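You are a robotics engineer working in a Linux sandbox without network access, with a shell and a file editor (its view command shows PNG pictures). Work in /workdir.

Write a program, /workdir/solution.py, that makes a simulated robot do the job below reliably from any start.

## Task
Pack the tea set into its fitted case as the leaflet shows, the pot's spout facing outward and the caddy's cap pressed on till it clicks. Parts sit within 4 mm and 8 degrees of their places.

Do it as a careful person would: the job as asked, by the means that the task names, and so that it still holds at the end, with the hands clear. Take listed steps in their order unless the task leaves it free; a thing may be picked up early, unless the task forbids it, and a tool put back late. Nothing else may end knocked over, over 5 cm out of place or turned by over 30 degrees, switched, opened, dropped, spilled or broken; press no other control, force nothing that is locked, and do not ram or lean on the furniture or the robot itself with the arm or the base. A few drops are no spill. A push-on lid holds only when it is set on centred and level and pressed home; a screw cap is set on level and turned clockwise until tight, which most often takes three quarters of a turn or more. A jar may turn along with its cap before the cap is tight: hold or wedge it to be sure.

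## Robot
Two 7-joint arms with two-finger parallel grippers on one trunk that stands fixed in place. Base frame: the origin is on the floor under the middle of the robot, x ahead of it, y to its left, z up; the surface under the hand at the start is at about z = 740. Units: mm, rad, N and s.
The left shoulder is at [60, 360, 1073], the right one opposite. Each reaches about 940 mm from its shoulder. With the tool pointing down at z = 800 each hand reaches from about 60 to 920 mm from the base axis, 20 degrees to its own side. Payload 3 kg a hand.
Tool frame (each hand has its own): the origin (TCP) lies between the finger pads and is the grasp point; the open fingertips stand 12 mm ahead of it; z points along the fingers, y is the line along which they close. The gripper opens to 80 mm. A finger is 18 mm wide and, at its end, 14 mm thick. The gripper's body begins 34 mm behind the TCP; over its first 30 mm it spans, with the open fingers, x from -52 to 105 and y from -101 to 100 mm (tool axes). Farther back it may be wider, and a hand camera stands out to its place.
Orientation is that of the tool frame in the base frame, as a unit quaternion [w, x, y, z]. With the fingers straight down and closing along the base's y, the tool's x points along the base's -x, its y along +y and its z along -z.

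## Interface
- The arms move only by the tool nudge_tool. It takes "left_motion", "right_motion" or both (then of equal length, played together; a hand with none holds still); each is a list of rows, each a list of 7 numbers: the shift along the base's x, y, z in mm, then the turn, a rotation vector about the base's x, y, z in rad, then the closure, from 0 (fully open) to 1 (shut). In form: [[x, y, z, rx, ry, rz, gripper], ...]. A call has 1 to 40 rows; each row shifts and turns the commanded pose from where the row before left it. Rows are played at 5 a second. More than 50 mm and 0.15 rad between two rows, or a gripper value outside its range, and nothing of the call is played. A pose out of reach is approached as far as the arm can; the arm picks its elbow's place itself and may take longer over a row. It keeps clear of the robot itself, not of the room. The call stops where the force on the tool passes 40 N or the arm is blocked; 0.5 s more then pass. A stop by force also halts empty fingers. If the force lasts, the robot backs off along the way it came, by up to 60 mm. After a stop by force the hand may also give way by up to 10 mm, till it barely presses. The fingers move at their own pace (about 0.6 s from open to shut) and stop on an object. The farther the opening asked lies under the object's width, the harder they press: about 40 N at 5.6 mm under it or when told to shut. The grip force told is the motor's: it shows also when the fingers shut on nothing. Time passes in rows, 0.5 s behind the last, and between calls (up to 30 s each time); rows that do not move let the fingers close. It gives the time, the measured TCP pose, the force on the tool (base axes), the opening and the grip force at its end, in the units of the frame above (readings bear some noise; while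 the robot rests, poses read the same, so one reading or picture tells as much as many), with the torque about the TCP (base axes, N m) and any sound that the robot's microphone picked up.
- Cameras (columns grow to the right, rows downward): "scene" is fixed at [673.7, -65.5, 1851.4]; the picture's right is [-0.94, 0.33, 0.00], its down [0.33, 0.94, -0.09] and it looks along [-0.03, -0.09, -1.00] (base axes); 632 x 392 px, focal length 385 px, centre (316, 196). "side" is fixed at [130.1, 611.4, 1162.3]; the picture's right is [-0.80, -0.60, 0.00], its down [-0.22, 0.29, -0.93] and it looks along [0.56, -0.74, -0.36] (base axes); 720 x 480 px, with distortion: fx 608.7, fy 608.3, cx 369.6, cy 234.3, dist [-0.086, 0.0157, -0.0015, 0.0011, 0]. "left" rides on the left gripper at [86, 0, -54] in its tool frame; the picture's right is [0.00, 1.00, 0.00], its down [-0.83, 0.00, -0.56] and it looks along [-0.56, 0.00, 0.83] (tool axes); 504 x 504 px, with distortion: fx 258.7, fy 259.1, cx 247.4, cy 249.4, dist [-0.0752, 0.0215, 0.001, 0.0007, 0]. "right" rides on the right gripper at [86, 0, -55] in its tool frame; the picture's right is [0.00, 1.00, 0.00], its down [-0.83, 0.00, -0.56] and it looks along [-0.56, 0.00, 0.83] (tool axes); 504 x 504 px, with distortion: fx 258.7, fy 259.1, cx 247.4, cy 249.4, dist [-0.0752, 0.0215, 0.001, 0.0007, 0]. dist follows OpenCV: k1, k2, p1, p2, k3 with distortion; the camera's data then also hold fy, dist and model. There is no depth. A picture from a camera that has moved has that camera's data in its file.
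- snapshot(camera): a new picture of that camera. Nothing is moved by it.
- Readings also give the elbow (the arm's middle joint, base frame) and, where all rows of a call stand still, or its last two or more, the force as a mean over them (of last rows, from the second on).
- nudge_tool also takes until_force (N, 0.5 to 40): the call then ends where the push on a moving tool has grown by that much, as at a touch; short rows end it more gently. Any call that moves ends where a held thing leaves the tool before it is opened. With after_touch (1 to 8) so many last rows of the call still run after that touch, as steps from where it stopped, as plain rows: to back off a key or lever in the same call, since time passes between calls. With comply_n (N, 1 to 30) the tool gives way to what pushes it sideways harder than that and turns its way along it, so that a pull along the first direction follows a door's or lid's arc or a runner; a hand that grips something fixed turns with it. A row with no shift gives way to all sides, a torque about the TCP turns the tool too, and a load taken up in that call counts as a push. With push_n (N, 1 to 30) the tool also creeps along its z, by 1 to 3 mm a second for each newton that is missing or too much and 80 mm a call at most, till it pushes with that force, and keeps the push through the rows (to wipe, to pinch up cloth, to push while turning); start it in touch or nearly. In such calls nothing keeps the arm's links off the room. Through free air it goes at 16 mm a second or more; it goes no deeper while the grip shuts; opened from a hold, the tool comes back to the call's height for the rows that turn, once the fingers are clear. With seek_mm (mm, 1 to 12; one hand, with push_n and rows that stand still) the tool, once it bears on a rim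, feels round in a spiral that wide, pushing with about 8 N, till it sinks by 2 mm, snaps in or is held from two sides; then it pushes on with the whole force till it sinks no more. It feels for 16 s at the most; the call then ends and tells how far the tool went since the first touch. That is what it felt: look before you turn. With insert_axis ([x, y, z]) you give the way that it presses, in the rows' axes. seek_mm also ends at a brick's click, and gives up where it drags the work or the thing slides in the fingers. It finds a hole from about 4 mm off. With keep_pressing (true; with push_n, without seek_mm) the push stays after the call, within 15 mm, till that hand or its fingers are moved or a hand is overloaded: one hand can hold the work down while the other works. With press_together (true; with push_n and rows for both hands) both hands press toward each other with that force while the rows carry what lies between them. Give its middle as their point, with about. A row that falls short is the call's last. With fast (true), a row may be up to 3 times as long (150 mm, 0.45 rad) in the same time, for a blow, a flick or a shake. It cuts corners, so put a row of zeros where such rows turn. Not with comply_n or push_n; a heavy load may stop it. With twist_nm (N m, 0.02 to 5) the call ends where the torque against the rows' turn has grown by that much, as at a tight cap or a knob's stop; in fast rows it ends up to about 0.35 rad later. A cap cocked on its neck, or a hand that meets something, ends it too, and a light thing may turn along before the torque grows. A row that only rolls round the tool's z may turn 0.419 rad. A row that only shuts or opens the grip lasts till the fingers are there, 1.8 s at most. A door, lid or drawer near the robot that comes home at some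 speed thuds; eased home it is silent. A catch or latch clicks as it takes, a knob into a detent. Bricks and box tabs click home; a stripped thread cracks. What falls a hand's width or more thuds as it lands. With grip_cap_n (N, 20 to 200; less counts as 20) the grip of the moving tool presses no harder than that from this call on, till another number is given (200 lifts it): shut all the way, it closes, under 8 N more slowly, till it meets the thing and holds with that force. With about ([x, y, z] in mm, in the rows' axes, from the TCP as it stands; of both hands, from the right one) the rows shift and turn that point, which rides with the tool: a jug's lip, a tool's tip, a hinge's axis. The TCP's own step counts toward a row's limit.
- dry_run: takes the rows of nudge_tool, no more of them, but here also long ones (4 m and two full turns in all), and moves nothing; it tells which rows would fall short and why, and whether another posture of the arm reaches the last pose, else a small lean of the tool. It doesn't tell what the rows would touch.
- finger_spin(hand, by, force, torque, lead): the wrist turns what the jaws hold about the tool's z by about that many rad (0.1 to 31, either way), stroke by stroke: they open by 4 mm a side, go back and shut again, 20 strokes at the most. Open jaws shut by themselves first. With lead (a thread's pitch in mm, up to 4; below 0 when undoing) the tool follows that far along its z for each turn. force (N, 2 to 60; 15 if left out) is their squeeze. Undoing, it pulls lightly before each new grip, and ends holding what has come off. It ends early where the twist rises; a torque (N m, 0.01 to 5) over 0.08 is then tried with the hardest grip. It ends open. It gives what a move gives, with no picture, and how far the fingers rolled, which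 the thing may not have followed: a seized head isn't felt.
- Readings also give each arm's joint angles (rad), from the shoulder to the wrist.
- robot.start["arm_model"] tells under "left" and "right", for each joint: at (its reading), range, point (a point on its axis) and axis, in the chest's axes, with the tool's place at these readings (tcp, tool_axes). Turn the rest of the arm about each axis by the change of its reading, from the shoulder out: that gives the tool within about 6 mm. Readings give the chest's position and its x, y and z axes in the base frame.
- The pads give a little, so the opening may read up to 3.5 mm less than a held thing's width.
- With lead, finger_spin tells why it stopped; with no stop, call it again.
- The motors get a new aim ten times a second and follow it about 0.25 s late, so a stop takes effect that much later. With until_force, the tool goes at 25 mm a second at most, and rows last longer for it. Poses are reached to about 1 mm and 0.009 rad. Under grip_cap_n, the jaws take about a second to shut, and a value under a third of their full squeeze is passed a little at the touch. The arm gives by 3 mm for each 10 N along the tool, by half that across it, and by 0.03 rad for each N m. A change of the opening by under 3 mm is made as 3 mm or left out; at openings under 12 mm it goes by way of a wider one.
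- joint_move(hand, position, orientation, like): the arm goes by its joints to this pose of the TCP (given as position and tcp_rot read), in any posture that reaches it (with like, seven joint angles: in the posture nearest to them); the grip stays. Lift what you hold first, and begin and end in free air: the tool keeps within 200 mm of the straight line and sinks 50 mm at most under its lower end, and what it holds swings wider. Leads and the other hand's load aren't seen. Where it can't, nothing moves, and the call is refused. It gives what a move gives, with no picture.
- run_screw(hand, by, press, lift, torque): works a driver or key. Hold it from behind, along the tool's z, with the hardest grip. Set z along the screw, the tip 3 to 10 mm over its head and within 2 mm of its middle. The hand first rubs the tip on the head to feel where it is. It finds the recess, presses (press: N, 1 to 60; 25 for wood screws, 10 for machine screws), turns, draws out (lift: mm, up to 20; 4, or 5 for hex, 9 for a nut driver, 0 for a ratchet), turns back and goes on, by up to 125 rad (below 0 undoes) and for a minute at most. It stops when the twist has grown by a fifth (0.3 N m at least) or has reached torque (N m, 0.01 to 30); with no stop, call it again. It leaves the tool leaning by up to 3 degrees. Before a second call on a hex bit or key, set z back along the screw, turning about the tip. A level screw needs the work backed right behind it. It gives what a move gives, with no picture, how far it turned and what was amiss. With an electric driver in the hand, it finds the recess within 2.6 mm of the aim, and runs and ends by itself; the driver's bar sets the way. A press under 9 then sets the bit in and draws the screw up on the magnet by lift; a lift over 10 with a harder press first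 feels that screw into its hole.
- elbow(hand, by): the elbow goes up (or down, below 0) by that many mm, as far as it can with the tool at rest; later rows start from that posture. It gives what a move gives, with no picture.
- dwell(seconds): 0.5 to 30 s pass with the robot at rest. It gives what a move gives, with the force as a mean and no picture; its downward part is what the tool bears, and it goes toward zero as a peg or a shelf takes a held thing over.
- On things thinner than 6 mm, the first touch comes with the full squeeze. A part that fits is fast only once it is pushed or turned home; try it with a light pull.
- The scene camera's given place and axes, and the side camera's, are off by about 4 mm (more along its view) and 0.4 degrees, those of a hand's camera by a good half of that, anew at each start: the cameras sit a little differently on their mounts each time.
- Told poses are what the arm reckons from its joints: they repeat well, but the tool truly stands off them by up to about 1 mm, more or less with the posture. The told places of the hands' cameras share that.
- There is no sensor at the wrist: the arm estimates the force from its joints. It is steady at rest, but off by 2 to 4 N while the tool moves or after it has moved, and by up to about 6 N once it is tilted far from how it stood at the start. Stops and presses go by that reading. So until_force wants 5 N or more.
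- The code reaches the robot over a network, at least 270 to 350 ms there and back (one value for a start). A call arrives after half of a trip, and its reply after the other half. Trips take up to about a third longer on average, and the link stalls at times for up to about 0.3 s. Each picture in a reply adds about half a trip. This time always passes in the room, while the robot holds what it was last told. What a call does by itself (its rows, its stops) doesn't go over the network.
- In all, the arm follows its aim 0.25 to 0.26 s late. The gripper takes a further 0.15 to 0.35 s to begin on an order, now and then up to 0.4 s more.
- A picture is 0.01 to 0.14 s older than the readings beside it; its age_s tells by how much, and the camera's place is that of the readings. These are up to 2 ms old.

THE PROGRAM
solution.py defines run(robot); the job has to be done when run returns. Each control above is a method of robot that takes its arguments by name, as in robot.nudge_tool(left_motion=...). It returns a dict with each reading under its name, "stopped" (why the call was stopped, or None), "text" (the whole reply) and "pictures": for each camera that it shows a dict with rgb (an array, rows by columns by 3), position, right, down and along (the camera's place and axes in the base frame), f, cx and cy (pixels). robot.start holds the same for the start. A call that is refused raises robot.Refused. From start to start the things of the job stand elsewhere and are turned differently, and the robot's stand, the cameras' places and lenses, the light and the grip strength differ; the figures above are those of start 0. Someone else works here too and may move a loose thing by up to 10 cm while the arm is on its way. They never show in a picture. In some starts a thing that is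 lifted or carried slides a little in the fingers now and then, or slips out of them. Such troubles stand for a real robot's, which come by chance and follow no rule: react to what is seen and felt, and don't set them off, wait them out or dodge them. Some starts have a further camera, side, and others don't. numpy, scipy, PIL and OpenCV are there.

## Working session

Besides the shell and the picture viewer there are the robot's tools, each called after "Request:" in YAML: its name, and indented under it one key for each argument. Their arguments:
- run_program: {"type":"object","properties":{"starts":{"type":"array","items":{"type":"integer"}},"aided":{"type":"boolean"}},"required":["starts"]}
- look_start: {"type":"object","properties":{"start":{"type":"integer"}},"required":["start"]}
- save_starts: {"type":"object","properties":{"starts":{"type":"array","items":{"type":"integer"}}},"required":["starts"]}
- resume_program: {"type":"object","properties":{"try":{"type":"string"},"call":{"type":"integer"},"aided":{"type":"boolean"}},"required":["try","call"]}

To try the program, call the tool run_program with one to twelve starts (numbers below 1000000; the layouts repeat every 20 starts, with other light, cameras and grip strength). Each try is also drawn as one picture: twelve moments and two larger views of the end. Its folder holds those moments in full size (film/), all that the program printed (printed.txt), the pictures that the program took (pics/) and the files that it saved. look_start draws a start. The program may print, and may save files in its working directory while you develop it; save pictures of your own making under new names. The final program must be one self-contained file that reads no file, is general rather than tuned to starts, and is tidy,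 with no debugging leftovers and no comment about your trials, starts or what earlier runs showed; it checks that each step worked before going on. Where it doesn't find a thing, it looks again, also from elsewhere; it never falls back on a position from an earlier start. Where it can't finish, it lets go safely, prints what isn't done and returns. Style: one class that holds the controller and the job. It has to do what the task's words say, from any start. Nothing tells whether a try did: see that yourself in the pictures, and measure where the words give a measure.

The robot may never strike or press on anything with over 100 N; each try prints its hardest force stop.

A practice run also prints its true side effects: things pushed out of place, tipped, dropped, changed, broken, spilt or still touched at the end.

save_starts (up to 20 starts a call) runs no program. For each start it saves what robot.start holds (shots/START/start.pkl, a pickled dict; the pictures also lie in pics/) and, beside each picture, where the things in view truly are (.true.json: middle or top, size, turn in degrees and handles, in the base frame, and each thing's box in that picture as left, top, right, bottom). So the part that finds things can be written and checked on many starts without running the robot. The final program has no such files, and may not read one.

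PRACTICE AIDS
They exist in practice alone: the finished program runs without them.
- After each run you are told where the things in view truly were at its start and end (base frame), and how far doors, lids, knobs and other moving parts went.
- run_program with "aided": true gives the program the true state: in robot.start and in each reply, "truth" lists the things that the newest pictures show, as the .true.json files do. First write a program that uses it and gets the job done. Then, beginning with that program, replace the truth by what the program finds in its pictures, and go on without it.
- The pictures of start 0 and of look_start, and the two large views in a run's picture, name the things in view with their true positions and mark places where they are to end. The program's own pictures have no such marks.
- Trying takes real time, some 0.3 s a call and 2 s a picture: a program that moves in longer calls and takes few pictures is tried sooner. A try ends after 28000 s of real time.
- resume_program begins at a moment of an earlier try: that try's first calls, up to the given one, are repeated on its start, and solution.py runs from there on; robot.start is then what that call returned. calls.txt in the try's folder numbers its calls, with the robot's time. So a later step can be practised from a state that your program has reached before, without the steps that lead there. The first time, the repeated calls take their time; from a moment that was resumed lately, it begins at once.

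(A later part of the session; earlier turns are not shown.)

View /workdir/view/a.jpg

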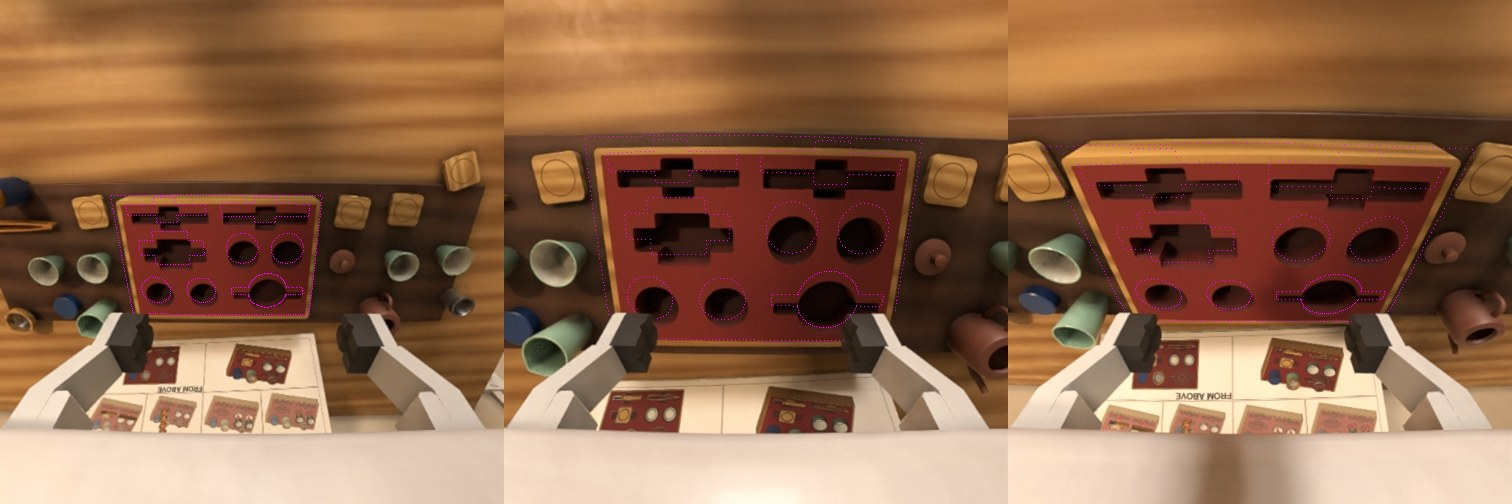

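```bash
cd /workdir && wc -l src/*.py && cat build.sh && cat src/p1.py src/p2.py
```

```text
    97 src/dev.py
   179 src/p1.py
   147 src/p2.py
   200 src/p3.py
   359 src/p4.py
   284 src/p5.py
   697 src/p6.py
  1963 total
#!/bin/sh
# build.sh [dev [STRESS [RUN CALL]]]
cd /workdir; cat src/p[1-6].py > solution.py
if [ "$1" = dev ]; then
  cat src/dev.py >> solution.py
  echo "STOP = ${STOP:-999}; STRESS = ${2:-0}; STRESS_KINDS = '${KINDS:-caddy jug pot sieve infuser lid cap cup saucer tongs brush}'.split()" >> solution.py
  [ -n "$3" ] && python3 -c "
import pickle; print('RESUME_CALL = $4; RESUME =', repr(pickle.load(open('/workdir/runs/$3/states.pkl','rb'))[$4]))" >> solution.py
fi
python3 -c "import solution" && rm -f log.txt; wc -l solution.py
"""Packs the tea set into its fitted case in the order of the leaflet.

Lengths are in mm and poses are 4 x 4 matrices in the base frame. The parts and the case are found by
fitting their shapes to the edges in the hand cameras' pictures.
"""
from functools import cache
from itertools import islice, product
from types import SimpleNamespace as Record

import cv2
import numpy as np
from scipy.spatial import cKDTree
from scipy.spatial.transform import Rotation

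X, Y, Z = np.eye(3)


# ---------------------------------------------------------------- poses

def pose(position=(0, 0, 0), rotation=None):
    matrix = np.eye(4)
    matrix[:3, 3] = position
    if rotation is not None:
        matrix[:3, :3] = rotation
    return matrix


def turn(axis, degrees):
    return Rotation.from_rotvec(np.radians(degrees) * np.asarray(axis, float)).as_matrix()


def carry(frame, points):
    return np.asarray(points, float) @ frame[:3, :3].T + frame[:3, 3]


def inverse(frame):
    return pose(-frame[:3, :3].T @ frame[:3, 3], frame[:3, :3].T)


def twisted(frame, twist):
    """The frame shifted by twist[:3] and turned about its own origin by twist[3:]."""
    return pose(frame[:3, 3] + twist[:3], Rotation.from_rotvec(twist[3:]).as_matrix() @ frame[:3, :3])


def raised(frame, height):
    return pose(height * Z) @ frame


def twist_between(start, end):
    return np.r_[end[:3, 3] - start[:3, 3], Rotation.from_matrix(end[:3, :3] @ start[:3, :3].T).as_rotvec()]


def displacement(start, end):
    """How far, at the most, a point of a small part moves between two of its poses."""
    twist = twist_between(start, end)
    return np.linalg.norm(twist[:3]) + 30 * np.linalg.norm(twist[3:])


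def unit(vectors):
    return vectors / (np.linalg.norm(vectors, axis=-1, keepdims=True) + 1e-12)


def angle_between(a, b):
    return np.degrees(np.arccos(np.clip(unit(a) @ unit(b), -1, 1)))


# ---------------------------------------------------------------- shapes

def ring(radius, count=40):
    angles = np.arange(count) * 2 * np.pi / count
    return radius * np.c_[np.cos(angles), np.sin(angles)]


def oblong(half_x, half_y):
    return np.array([(1, 1), (-1, 1), (-1, -1), (1, -1)]) * np.array([half_x, half_y], float)


def rounded(half_x, half_y, radius):
    arc = np.radians([0, 22.5, 45, 67.5, 90])
    return np.vstack([np.array([sx * (half_x - radius), sy * (half_y - radius)])
                      + radius * np.c_[np.cos(arc + k * np.pi / 2), np.sin(arc + k * np.pi / 2)]
                      for k, (sx, sy) in enumerate([(1, 1), (-1, 1), (-1, -1), (1, -1)])])


def stack(levels):
    """Rings and paints from (outline, height, paint of the band that follows)."""
    return (np.array([np.c_[outline, np.full(len(outline), z)] for outline, z, _ in levels]),
            [paint for _, _, paint in levels[:-1]])


def lathe(profile):
    return stack([(ring(r), z, paint) for r, z, paint in profile])


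def bar(sections):
    """A bar along x from (x, cross-section in y and z, paint of the stretch that follows)."""
    ends = [(x, 0 * outline + outline.mean(0), paint) for x, outline, paint in (sections[0], sections[-1])]
    rings, paints = stack([(outline, x, paint) for x, outline, paint in ends[:1] + sections + ends[1:]])
    return np.roll(rings, 1, 2), paints


def tube(path, paint):
    """A round tube in the xz plane from (x, z, radius)."""
    path = np.array(path, float)
    centres = np.c_[path[:, 0], np.zeros(len(path)), path[:, 1]]
    across = np.cross(unit(np.gradient(centres, axis=0)), Y)
    circle = ring(1, 12)
    rings = centres[:, None] + path[:, 2, None, None] * (circle[:, :1] * Y + circle[:, 1:] * across[:, None])
    ends = np.repeat(centres[[0, -1], None], 12, 1)
    return np.concatenate([ends[:1], rings, ends[1:]]), [paint] * (len(path) + 1)


def subdivide(starts, ends, step):
    """Points along segments, with their directions, lengths and segment numbers."""
    lengths = np.linalg.norm(ends - starts, axis=1)
    counts = np.ceil(lengths / step - 0.01).astype(int)
    owner = np.repeat(np.arange(len(starts)), counts)
    share = (np.arange(len(owner)) - (np.cumsum(counts) - counts)[owner] + 0.5) / counts[owner]
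    points = starts[owner] + share[:, None] * (ends - starts)[owner]
    return points, unit(ends - starts)[owner], lengths[owner] / counts[owner], owner


def solid(*pieces):
    """Triangles, surface samples and edge samples of lofted pieces."""
    triangles, edges, skin = [], [], []
    for rings, paints in pieces:
        after = np.roll(rings, -1, 1)
        a, b, c, d = rings[:-1], after[:-1], after[1:], rings[1:]
        areas = np.cross(c - a, d - b) / 2
        normals = unit(areas)
        paints = np.repeat(np.array(paints)[:, None], rings.shape[1], 1)
        triangles += [np.stack(corners, 2).reshape(-1, 3, 3) for corners in ((a, b, c), (a, c, d))]
        for start, end, one, other, painted in (
                (rings[1:-1], after[1:-1], normals[:-1], normals[1:], paints[:-1] != paints[1:]),
                (a, d, np.roll(normals, 1, 1), normals, np.zeros(paints.shape, bool))):
            points, tangents, lengths, owner = subdivide(start.reshape(-1, 3), end.reshape(-1, 3), 4.0)
            one, other = one.reshape(-1, 3)[owner], other.reshape(-1, 3)[owner]
            crease = np.sum(one * other, 1) < np.cos(np.radians(50))
            edges.append((points, tangents, lengths, one, other, np.maximum(painted.ravel()[owner], 0.4 * crease)))
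        near, _, _, face = subdivide(a.reshape(-1, 3), d.reshape(-1, 3), 4.0)
        far = near + (b - a + c - d).reshape(-1, 3)[face] / 2
        points, _, _, row = subdivide(near, far, 4.0)
        skin.append((points, normals.reshape(-1, 3)[face][row], paints.ravel()[face][row]))
    triangles = np.concatenate(triangles)
    facing = np.cross(triangles[:, 1] - triangles[:, 0], triangles[:, 2] - triangles[:, 0])
    keep = np.linalg.norm(facing, axis=1) > 1e-6
    shape = Record(triangles=triangles[keep], facing=facing[keep])
    shape.points, shape.tangents, shape.lengths, shape.one, shape.other, shape.marked = map(np.concatenate, zip(*edges))
    shape.skin, shape.normals, shape.paints = map(np.concatenate, zip(*skin))
    shape.tree = cKDTree(shape.skin)
    shape.corners = np.unique(shape.triangles.reshape(-1, 3).round(2), axis=0)
    shape.middle = (shape.corners.min(0) + shape.corners.max(0)) / 2
    shape.radius = np.linalg.norm(shape.corners - shape.middle, axis=1).max()
    return shape


def hidden(shape, eye, points):
    """Which points the shape hides from the eye (all in the shape's frame)."""
    corners = shape.triangles - eye
    depth = np.einsum('ij,ij->i', corners[:, 0], shape.facing)
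    corners, facing, depth = corners[depth < 0], shape.facing[depth < 0], depth[depth < 0]
    rays = points - eye
    inside = (rays * (1 - 1.0 / np.linalg.norm(rays, axis=1, keepdims=True))) @ facing.T < depth
    for k in range(3):
        inside &= rays @ np.cross(corners[:, k], corners[:, (k + 1) % 3]).T <= 0
    return inside.any(1)


def outline(shape, eye):
    """Numbers and weights of the edge samples that show from the eye (in the shape's frame)."""
    rays = eye - shape.points
    one, other = np.einsum('ij,ij->i', rays, shape.one) > 0, np.einsum('ij,ij->i', rays, shape.other) > 0
    weights = np.where(one != other, 1.0, shape.marked * one)
    shown = np.flatnonzero(weights)
    shown = shown[~hidden(shape, eye, shape.points[shown] + 0.3 * unit(shape.one[shown] + shape.other[shown]))]
    spans = np.linalg.norm(np.cross(shape.tangents[shown], unit(rays[shown])), axis=1) * shape.lengths[shown]
    return shown, weights[shown] * spans


# ---------------------------------------------------------------- the tea set

TABLE_HEIGHT = 740.0
TRAY_THICKNESS = 9.0
CASE_HEIGHT = 38.0
CASE_TOP = TABLE_HEIGHT + TRAY_THICKNESS + CASE_HEIGHT


def jug_shape():
    lip = 4.3 * np.clip(1 - np.abs((np.arange(40) * 9 + 180) % 360 - 180) / 30, 0, 1)[:, None] ** 1.5 * ring(1)
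    return solid(stack([(ring(0), 0, 'green'), (ring(18.7), 0, 'green'), (ring(23.4), 43.5, 'green'),
                        (ring(25.3) + lip, 58, 'green'), (ring(22.5) + lip, 58, 'green'), (ring(21), 43.5, 'green'),
                        (ring(17.3), 5.2, 'shade'), (ring(0), 5.2, 'shade')]))


def tongs_shape():
    arm = [(-60, 1.35, 1.35), (-46.5, 2.15, 2.15), (-12, 5.1, 1.5), (45, 6.3, 1.6), (60, 4.5, 1.5)]
    shape = solid(*[bar([(x, oblong(half, 7.5) + (side * y, 7.5), 'cane') for x, y, half in arm]) for side in (-1, 1)])
    sides = np.where(shape.normals[:, 1] * shape.skin[:, 1] < 0, 'cleft', 'brass')
    shape.paints = np.where(np.abs(shape.normals[:, 1]) > 0.5, sides, 'cane')
    return shape


def brush_shape():
    sections = [(-55, 5.5, 6, 'bamboo'), (-52, 7, 7.5, 'bamboo'), (16, 7, 7.5, 'bamboo'), (18, 6.4, 6.4, 'brass'),
                (25.3, 6.4, 6.4, 'bristle'), (54.5, 6.2, 6.2, 'bristle')]
    return solid(bar([(x, rounded(wide, high, 2.6) + (0, 7.5), paint) for x, wide, high, paint in sections]))


SHAPES = {
    'pot': solid(
        lathe([(0, 0, 'clay'), (26, 0, 'clay'), (29.7, 3, 'clay'), (29.6, 45.4, 'clay'), (27.6, 51.3, 'clay'),
               (17.8, 52.3, 'clay'), (17.4, 48.2, 'shade'), (25.7, 43.7, 'shade'), (0, 4, 'shade')]),
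        tube([(28.2, 23.2, 5.3), (35.2, 25.2, 5.1), (40.7, 31.2, 4.6), (43.2, 40.2, 4.2), (49.2, 49.4, 3.6)], 'clay'),
        tube([(x, z, 2.9) for x, z in [(-28, 43.7), (-40, 45.7), (-46.3, 42.7), (-49.7, 35.2), (-48.5, 24.5),
                                       (-40, 16), (-28, 14.5)]], 'clay')),
    'jug': jug_shape(),
    'caddy': solid(lathe([(0, 0, 'blue'), (22, 0, 'blue'), (22, 48.2, 'brass'), (21.1, 50.5, 'brass'),
                          (18.6, 60.1, 'brass'), (18.1, 60.1, 'shade'), (19.9, 44.8, 'shade'), (0, 43, 'shade')])),
    'cap': solid(lathe([(0, 13, 'blue'), (20, 13, 'blue'), (21, 0, 'blue'), (22.3, 0, 'blue'), (22.3, 13.6, 'blue'),
                        (21.3, 15.2, 'blue'), (0, 15.2, 'blue')])),
    'sieve': solid(lathe([(0, 0, 'steel'), (15.1, 0, 'steel'), (21.5, 13, 'bamboo'), (27, 13, 'bamboo'),
                          (27.2, 22.2, 'bamboo'), (22.4, 22.2, 'bamboo'), (19.5, 12.3, 'steel'), (14.3, 1.3, 'steel'),
                          (0, 1.3, 'steel')])),
    'infuser': solid(lathe([(0, 0, 'steel'), (16.2, 0, 'steel'), (16.9, 29.8, 'steel'), (20.4, 29.8, 'steel'),
                            (20.7, 38.3, 'steel'), (16.8, 38.3, 'steel'), (13.4, 1.6, 'steel'), (0, 1.6, 'steel')])),
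    'lid': solid(lathe([(0, 0, 'clay'), (14.8, 0, 'clay'), (14.5, 6.7, 'clay'), (20.8, 6.7, 'clay'), (21.2, 9.1, 'clay'),
                        (5.9, 12.9, 'clay'), (6.6, 22.6, 'clay'), (3.8, 23.7, 'clay'), (0, 24.2, 'clay')])),
    'cup': solid(lathe([(0, 0, 'green'), (14.5, 0, 'green'), (25, 36, 'glaze'), (23.8, 36, 'glaze'),
                        (14.7, 2.5, 'glaze'), (0, 2.5, 'glaze')])),
    'saucer': solid(
        stack([(rounded(0, 0, 0), 0, 'bamboo'), (rounded(25, 25, 6.5), 0, 'bamboo'),
               (rounded(25, 25, 6.5), 8, 'bamboo'), (rounded(0, 0, 0), 8, 'bamboo')]),
        lathe([(19.1, 7.9, 'bamboo'), (19.1, 8.1, 'bamboo'), (17.5, 8.1, 'bamboo'), (17.5, 7.9, 'bamboo')])),
    'tongs': tongs_shape(),
    'brush': brush_shape(),
}

BARS = ('tongs', 'brush')
ROUND = 360


def traits(hold, reach, rests, symmetry=ROUND, azimuths=range(0, 360, 15), lookalikes=((0, 180),)):
    """What the finder and the hands need to know of a kind of part.

    hold: the height at which the pads take it; reach: how far the fingertips pass that point;
    rests: the tilts at which it lies still; symmetry: how many turns about its z leave it as it was;
    azimuths: the sides from which it can be taken; lookalikes: (yaw, roll) of poses that look much the same.
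    """
    return Record(hold=hold, reach=reach, rests=rests, symmetry=symmetry, azimuths=azimuths, lookalikes=lookalikes)


ACROSS_SPOUT = [side + off for side in (0, 180) for off in (0, -15, 15, -30, 30)]
KINDS = {
    'cup': traits(36, 6.5, (0, 74, 180)),
    'jug': traits(57, 9, (0, 83, 180), 1, ACROSS_SPOUT, [(yaw, 0) for yaw in range(20, 360, 20)] + [(0, 180)]),
    'lid': traits(20, 5, (0, 137)),
    'pot': traits(41, 6, (0, 90, -90, 180), 1, ACROSS_SPOUT, [(180, 0), (0, 180), (180, 180)]),
    'cap': traits(8, 5, (0, 180)),
    'caddy': traits(43, 7, (0, 90, 180)),
    'saucer': traits(5, 3.5, (0, 180), 4, (0, 90, 180, 270)),
    'sieve': traits(18, 3.5, (0, 180)),
    'brush': traits(12, 3, (0,), 1, (0, 180), [(180, 0)]),
    'infuser': traits(34.5, 3.5, (0, 82, 180)),
    'tongs': traits(12, 3, (0,), 1, (0, 180), [(180, 0)]),
}

# The case's frame lies in the middle of the foam's top, the pot's pocket at +x and +y.
CASE_OUTLINE = oblong(102, 150)
FOAM_OUTLINE = oblong(97.1, 145.1)
POCKETS = [ring(30.5) + (52, 75), oblong(6.2, 55.3) + (52, 75), ring(22.5) + (52, -28), ring(22.9) + (52, -100),
           ring(23.5) + (-19.2, 102), ring(23.5) + (-19.2, 36),
           oblong(26, 26) + (-19.2, -68), oblong(11.9, 48) + (-19.2, -68),
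           oblong(9, 61) + (-76.2, 68), oblong(18, 15) + (-76.2, 68),
           oblong(8, 56) + (-76.2, -70), oblong(18, 15) + (-76.2, -70)]
TRAY_OUTLINE = oblong(128.5, 418)
LEAFLET_OUTLINE = oblong(155, 210)
LEAFLET_SLOPE = 60


def step(kind, place, seat, depth, yaw=0, onto=None):
    """A part's place in the case's frame: x and y, the height of its foot and how deep it is let in.

    A part that goes onto another is placed from that one's foot; onto is that one's number in STEPS.
    """
    return Record(kind=kind, frame=pose((*place, seat), turn(Z, yaw)), depth=depth, onto=onto)


STEPS = [step('caddy', (52, -100), -28, 28), step('jug', (52, -28), -28, 28, -90), step('pot', (52, 75), -28, 28, 90),
         step('sieve', (0, 0), 45, 13, onto=1), step('infuser', (0, 0), 22.3, 29.5, onto=2),
         step('lid', (0, 0), 31, 7, onto=4), step('cap', (0, 0), 48, 12, onto=0),
         step('cup', (-19.2, 102), -28, 28), step('cup', (-19.2, 36), -28, 28),
         step('cup', (0, 0), 9.7, 26.3, onto=7), step('cup', (0, 0), 9.7, 26.3, onto=8),
         *[step('saucer', (-19.2, -68), -depth, depth) for depth in (28, 20, 12, 4)],
         step('tongs', (-76.2, 68), -12, 12, -90), step('brush', (-76.2, -70), -12, 12, -90)]


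def depth_in(polygon, points):
    """How far the points lie inside a convex, anticlockwise polygon (below 0: outside)."""
    inward = unit(np.roll(polygon, -1, 0) - polygon)[:, ::-1] * [-1, 1]
    return (points[:, :2] @ inward.T - np.sum(polygon * inward, 1)).min(1)


def depth_in_pockets(points):
    return np.max([depth_in(pocket, points) for pocket in POCKETS], 0)


def plate(border, holes, paint, step):
    """A flat, level shape with holes."""
    corners = [np.c_[polygon, np.zeros(len(polygon))] for polygon in [border] + holes]
    points, tangents, lengths, _ = subdivide(np.vstack(corners), np.vstack([np.roll(c, -1, 0) for c in corners]), 4.0)
    skin = np.array(list(product(*[np.arange(-half + 1, half, step) for half in border[0]], [0.0])))
    for hole in holes:
        keep = depth_in(hole, points) < 0.5
        points, tangents, lengths, skin = points[keep], tangents[keep], lengths[keep], skin[depth_in(hole, skin) < 0]
    up = np.tile(Z, (len(points), 1))
    return Record(triangles=np.zeros((0, 3, 3)), facing=np.zeros((0, 3)), points=points, tangents=tangents,
                  lengths=lengths, one=up, other=up, marked=np.ones(len(points)), skin=skin,
                  normals=np.tile(Z, (len(skin), 1)), paints=np.full(len(skin), paint), corners=corners[0],
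                  middle=np.zeros(3), radius=np.linalg.norm(border[0]))


CASE = plate(FOAM_OUTLINE, POCKETS, 'foam', 4.0)
TRAY = plate(TRAY_OUTLINE, [], 'tray', 7.0)
LEAFLET = plate(LEAFLET_OUTLINE, [], 'paper', 10.0)
```

```bash
cd /workdir && cat src/p3.py
```

```text
# ---------------------------------------------------------------- the hand

FINGERTIP = 12.0
FULL_GAP = 80.0


def hand_boxes(narrow, wide):
    """Boxes (low and high corner, tool frame) round the hand with its fingers anywhere between two gaps."""
    boxes = [[(-21, -103, -70), (21, 103, -34)], [(-24, -105, -112), (24, 105, -70)],
             [(-53, -15, -84), (-21, 15, -43)], [(70, -15, -84), (108, 15, -45)], [(21, -7, -100), (70, 7, -66)],
             [(-50, -100, -155), (70, 100, -112)], [(-55, -55, -270), (55, 55, -155)]]
    for half, inner, outer, back, front in [(9, 0, 14, -3, FINGERTIP), (9.5, 0, 18, -9, -3),
                                            (10.5, 8, 22, -15, -9), (10.5, 10, 26, -34, -15)]:
        boxes += [[(-half, narrow / 2 + inner, back), (half, wide / 2 + outer, front)],
                  [(-half, -wide / 2 - outer, back), (half, -narrow / 2 - inner, front)]]
    return np.array(boxes, float)


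def box_corners(boxes):
    return np.asarray(boxes)[..., list(product((0, 1), repeat=3)), range(3)].reshape(-1, 3)


# ---------------------------------------------------------------- pictures

def make_view(picture, tool, camera, gap, foam):
    """A hand camera's picture with its edge strengths and the pixels that the hand leaves free."""
    rgb = picture['rgb'].astype(np.float32)
    smooth = cv2.GaussianBlur(rgb, (0, 0), 0.7)
    light = cv2.GaussianBlur(rgb.mean(2), (0, 0), 4) + 25
    channels = smooth @ np.array([[0.33, 0.9, 0.4], [0.33, -0.9, 0.4], [0.33, 0, -0.8]], np.float32)
    gx, gy = (cv2.Scharr(channels, -1, *order) / (32 * light[..., None]) for order in ((1, 0), (0, 1)))
    view = Record(rgb=smooth, tensor=np.dstack([(gx * gx).sum(2), (gx * gy).sum(2), (gy * gy).sum(2)]),
                  tool=tool, camera=camera, foam=np.float32(foam),
                  focal=np.array([picture['f'], picture.get('fy', picture['f'])]),
                  centre=np.array([picture['cx'], picture['cy']]), dist=np.array(picture.get('dist', np.zeros(5))))
    view.free = np.zeros(rgb.shape[:2], np.uint8)
    view.free[4:-4, 4:-4] = 1
    boxes = hand_boxes(gap, gap)
    for box in [boxes[0], *boxes[7:]]:
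        corners = box_corners(box)
        points = np.vstack([corners, subdivide(corners[[0, 1, 4, 5]], corners[[2, 3, 6, 7]], 20.0)[0]])
        cv2.fillConvexPoly(view.free, cv2.convexHull(project(view, carry(tool, points)).astype(np.int32)), 0)
    view.free = cv2.erode(view.free, np.ones((7, 7), np.uint8))
    return view


def camera_pose(picture):
    axes = np.array([picture[key] for key in ('right', 'down', 'along')], float).T
    return pose(picture['position'], Rotation.from_matrix(axes).as_matrix())


def project(view, points):
    local = (points - view.camera[:3, 3]) @ view.camera[:3, :3]
    depth = np.maximum(local[..., 2], 1e-3)
    x, y = np.clip(local[..., 0] / depth, -3, 3), np.clip(local[..., 1] / depth, -3, 3)
    k1, k2, p1, p2, _ = view.dist
    r2 = x * x + y * y
    scale = 1 + r2 * (k1 + k2 * r2)
    return np.stack([x * scale + 2 * p1 * x * y + p2 * (r2 + 2 * x * x),
                     y * scale + p1 * (r2 + 2 * y * y) + 2 * p2 * x * y], -1) * view.focal + view.centre


def sample(image, pixels):
    pixels = pixels.astype(np.float32)
    return cv2.remap(image, pixels[..., 0], pixels[..., 1], cv2.INTER_LINEAR)


def contrast(tensor, normals):
    """Strength of the picture's edges across the given normals, less that along them."""
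    nx, ny = normals[..., 0], normals[..., 1]
    across = tensor[..., 0] * nx * nx + 2 * tensor[..., 1] * nx * ny + tensor[..., 2] * ny * ny
    return np.sqrt(np.maximum(across - 3 * (tensor[..., 0] + tensor[..., 2] - across), 0))


def sureness(strengths):
    return strengths ** 2 / (strengths ** 2 + 0.018 ** 2)


def match_edges(view, points, tangents, reach):
    """For model edge points: the offset of the picture's edge (px), its strength and px per mm."""
    pixels = project(view, points)
    along = unit(project(view, points + 0.5 * tangents) - pixels)
    normals = along[:, ::-1] * [-1, 1]
    steps = np.arange(-np.ceil(2 * reach) - 1, np.ceil(2 * reach) + 1.1, 1.0)
    lines = pixels[:, None] + steps[:, None] * normals[:, None]
    tensor = sum(sample(view.tensor, lines + side * along[:, None]) for side in (-1.2, 0, 1.2)) / 3
    profile = contrast(tensor, normals[:, None])
    before, middle, after = profile[:, :-2], profile[:, 1:-1], profile[:, 2:]
    peak = (middle > before) & (middle >= after)
    offsets = steps[1:-1] + np.where(peak, 0.5 * (after - before) / np.maximum(2 * middle - before - after, 1e-9), 0)
    best = np.argmax(peak * np.sqrt(middle) * np.exp(-0.5 * (offsets / reach) ** 2), 1)
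    rows = np.arange(len(points))
    slopes = 10 * np.sum((project(view, points + 0.1 * np.eye(3)[:, None]) - pixels) * normals, 2).T
    return offsets[rows, best], (peak * middle)[rows, best], slopes


def look_up(image, pixels):
    pixels = np.rint(pixels).astype(int)
    return image[np.clip(pixels[..., 1], 0, image.shape[0] - 1), np.clip(pixels[..., 0], 0, image.shape[1] - 1)]


def in_sight(view, points, blockers):
    """Which points show in the view past the hand and the blockers, a list of (shape, frame)."""
    eye = view.camera[:3, 3]
    shown = look_up(view.free, project(view, points)) > 0
    rays = unit(points - eye)
    for shape, frame in blockers:
        local_eye, local = carry(inverse(frame), eye), carry(inverse(frame), points)
        if shape is CASE:
            below = np.flatnonzero(shown & (local[:, 2] < -0.5))
            crossing = local_eye + (local[below] - local_eye) * (local_eye[2] / (local_eye[2] - local[below, 2:]))
            inside = depth_in(CASE_OUTLINE, local[below]) > 0
            shown[below] = np.where(inside, depth_in_pockets(crossing) > 1, depth_in(CASE_OUTLINE, crossing) < -1)
        else:
            near = np.linalg.norm(np.cross(carry(frame, shape.middle) - eye, rays), axis=1) < shape.radius
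            near = np.flatnonzero(shown & near)
            if len(near):
                shown[near] = ~hidden(shape, local_eye, local[near])
    return shown


def edges_in_sight(view, shape, frame, blockers):
    """Numbers and weights of the shape's edge samples that show in the view."""
    if np.linalg.norm(project(view, carry(frame, shape.middle)) - view.centre) > 330 + 2 * shape.radius:
        return np.zeros(0, int), np.zeros(0)
    numbers, weights = outline(shape, carry(inverse(frame), view.camera[:3, 3]))
    shown = in_sight(view, carry(frame, shape.points[numbers]), blockers)
    return numbers[shown], weights[shown]


def edge_equations(view, shape, frame, numbers, weights, reach):
    """Rows (px per twist of the frame), offsets (px) and weights of the edge samples' matches."""
    points = carry(frame, shape.points[numbers])
    offsets, strengths, slopes = match_edges(view, points, shape.tangents[numbers] @ frame[:3, :3].T, reach)
    trust = sureness(strengths) / (1 + (2 * offsets / max(reach, 1.5)) ** 2)
    return np.c_[slopes, np.cross(points - frame[:3, 3], slopes)], offsets, weights * trust / 4


def fit(shape, frame, views, spread, reaches, blockers=(), expected=None, axes=np.eye(3)):
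    """The shape's pose that matches the views' edges.

    spread is how far (mm, degrees) it may lie from the expected pose along and about the given axes.
    """
    expected = frame if expected is None else expected
    scaled = np.kron(np.eye(2), axes.T) / np.r_[spread[:3], np.radians(spread[3:])][:, None]
    prior = scaled.T @ scaled
    for step, reach in enumerate(reaches):
        if step % 2 == 0:
            sights = [(view, *edges_in_sight(view, shape, frame, blockers)) for view in views]
        matrix, vector = prior.copy(), prior @ twist_between(frame, expected)
        for view, numbers, weights in sights:
            if len(numbers):
                rows, offsets, trust = edge_equations(view, shape, frame, numbers, weights, reach)
                matrix += rows.T @ (rows * trust[:, None])
                vector += rows.T @ (offsets * trust)
        frame = twisted(frame, np.linalg.solve(matrix, vector))
    return frame


def align_case(case, view):
    """The pose near the given one at which the case matches the view best."""
    best = Record(edges=-1)
    for shift in product((0, 9, -9), (0, 5, -5), (0, 5, -5)):
        frame = fit(CASE, pose(shift[::-1]) @ case, [view], (8, 8, 8, 0.5, 0.5, 1), (5, 4, 3, 2, 1.5, 1))
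        edges = support(CASE, frame, [view]).edges
        if edges > best.edges:
            best = Record(edges=edges, frame=frame)
        if edges > 0.85:
            break
    return best.frame


def calibrate(views, case, doubt):
    """The case's pose and the error of the camera's mount that make the views agree.

    doubt is how far the case may lie from the given pose. Each view has a small error of its own besides.
    """
    told = [view.camera for view in views]
    prior = 1 / np.r_[doubt, 1e-4, 1e-4, 1, 2.5, 2.5, 4, [0.005] * 3, ([0.4] * 3 + [0.0007] * 3) * len(views)] ** 2
    errors = [inverse(view.camera) @ case @ inverse(align_case(case, view)) @ view.camera for view in views]
    first, state = case, np.concatenate([np.zeros(12)] + [twist_between(pose(), error) for error in errors])
    for reach in (2, 2, 2, 1.5, 1, 1, 1):
        matrix, vector = np.diag(prior), -prior * state
        for k, view in enumerate(views):
            own = slice(12 + 6 * k, 18 + 6 * k)
            view.camera = told[k] @ twisted(pose(), state[6:12] + state[own])
            numbers, weights = edges_in_sight(view, CASE, case, ())
            if len(numbers):
                moves, offsets, trust = edge_equations(view, CASE, case, numbers, weights, reach)
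                turns = moves[:, 3:] + np.cross(case[:3, 3] - view.camera[:3, 3], moves[:, :3])
                rows = np.zeros((len(moves), len(prior)))
                rows[:, :6] = moves
                rows[:, 6:12] = rows[:, own] = -np.c_[moves[:, :3] @ told[k][:3, :3], turns @ told[k][:3, :3]]
                matrix += rows.T @ (rows * trust[:, None])
                vector += rows.T @ (offsets * trust)
        state += np.linalg.solve(matrix, vector)
        case = twisted(first, state[:6])
    return case, twisted(pose(), state[6:12])
```

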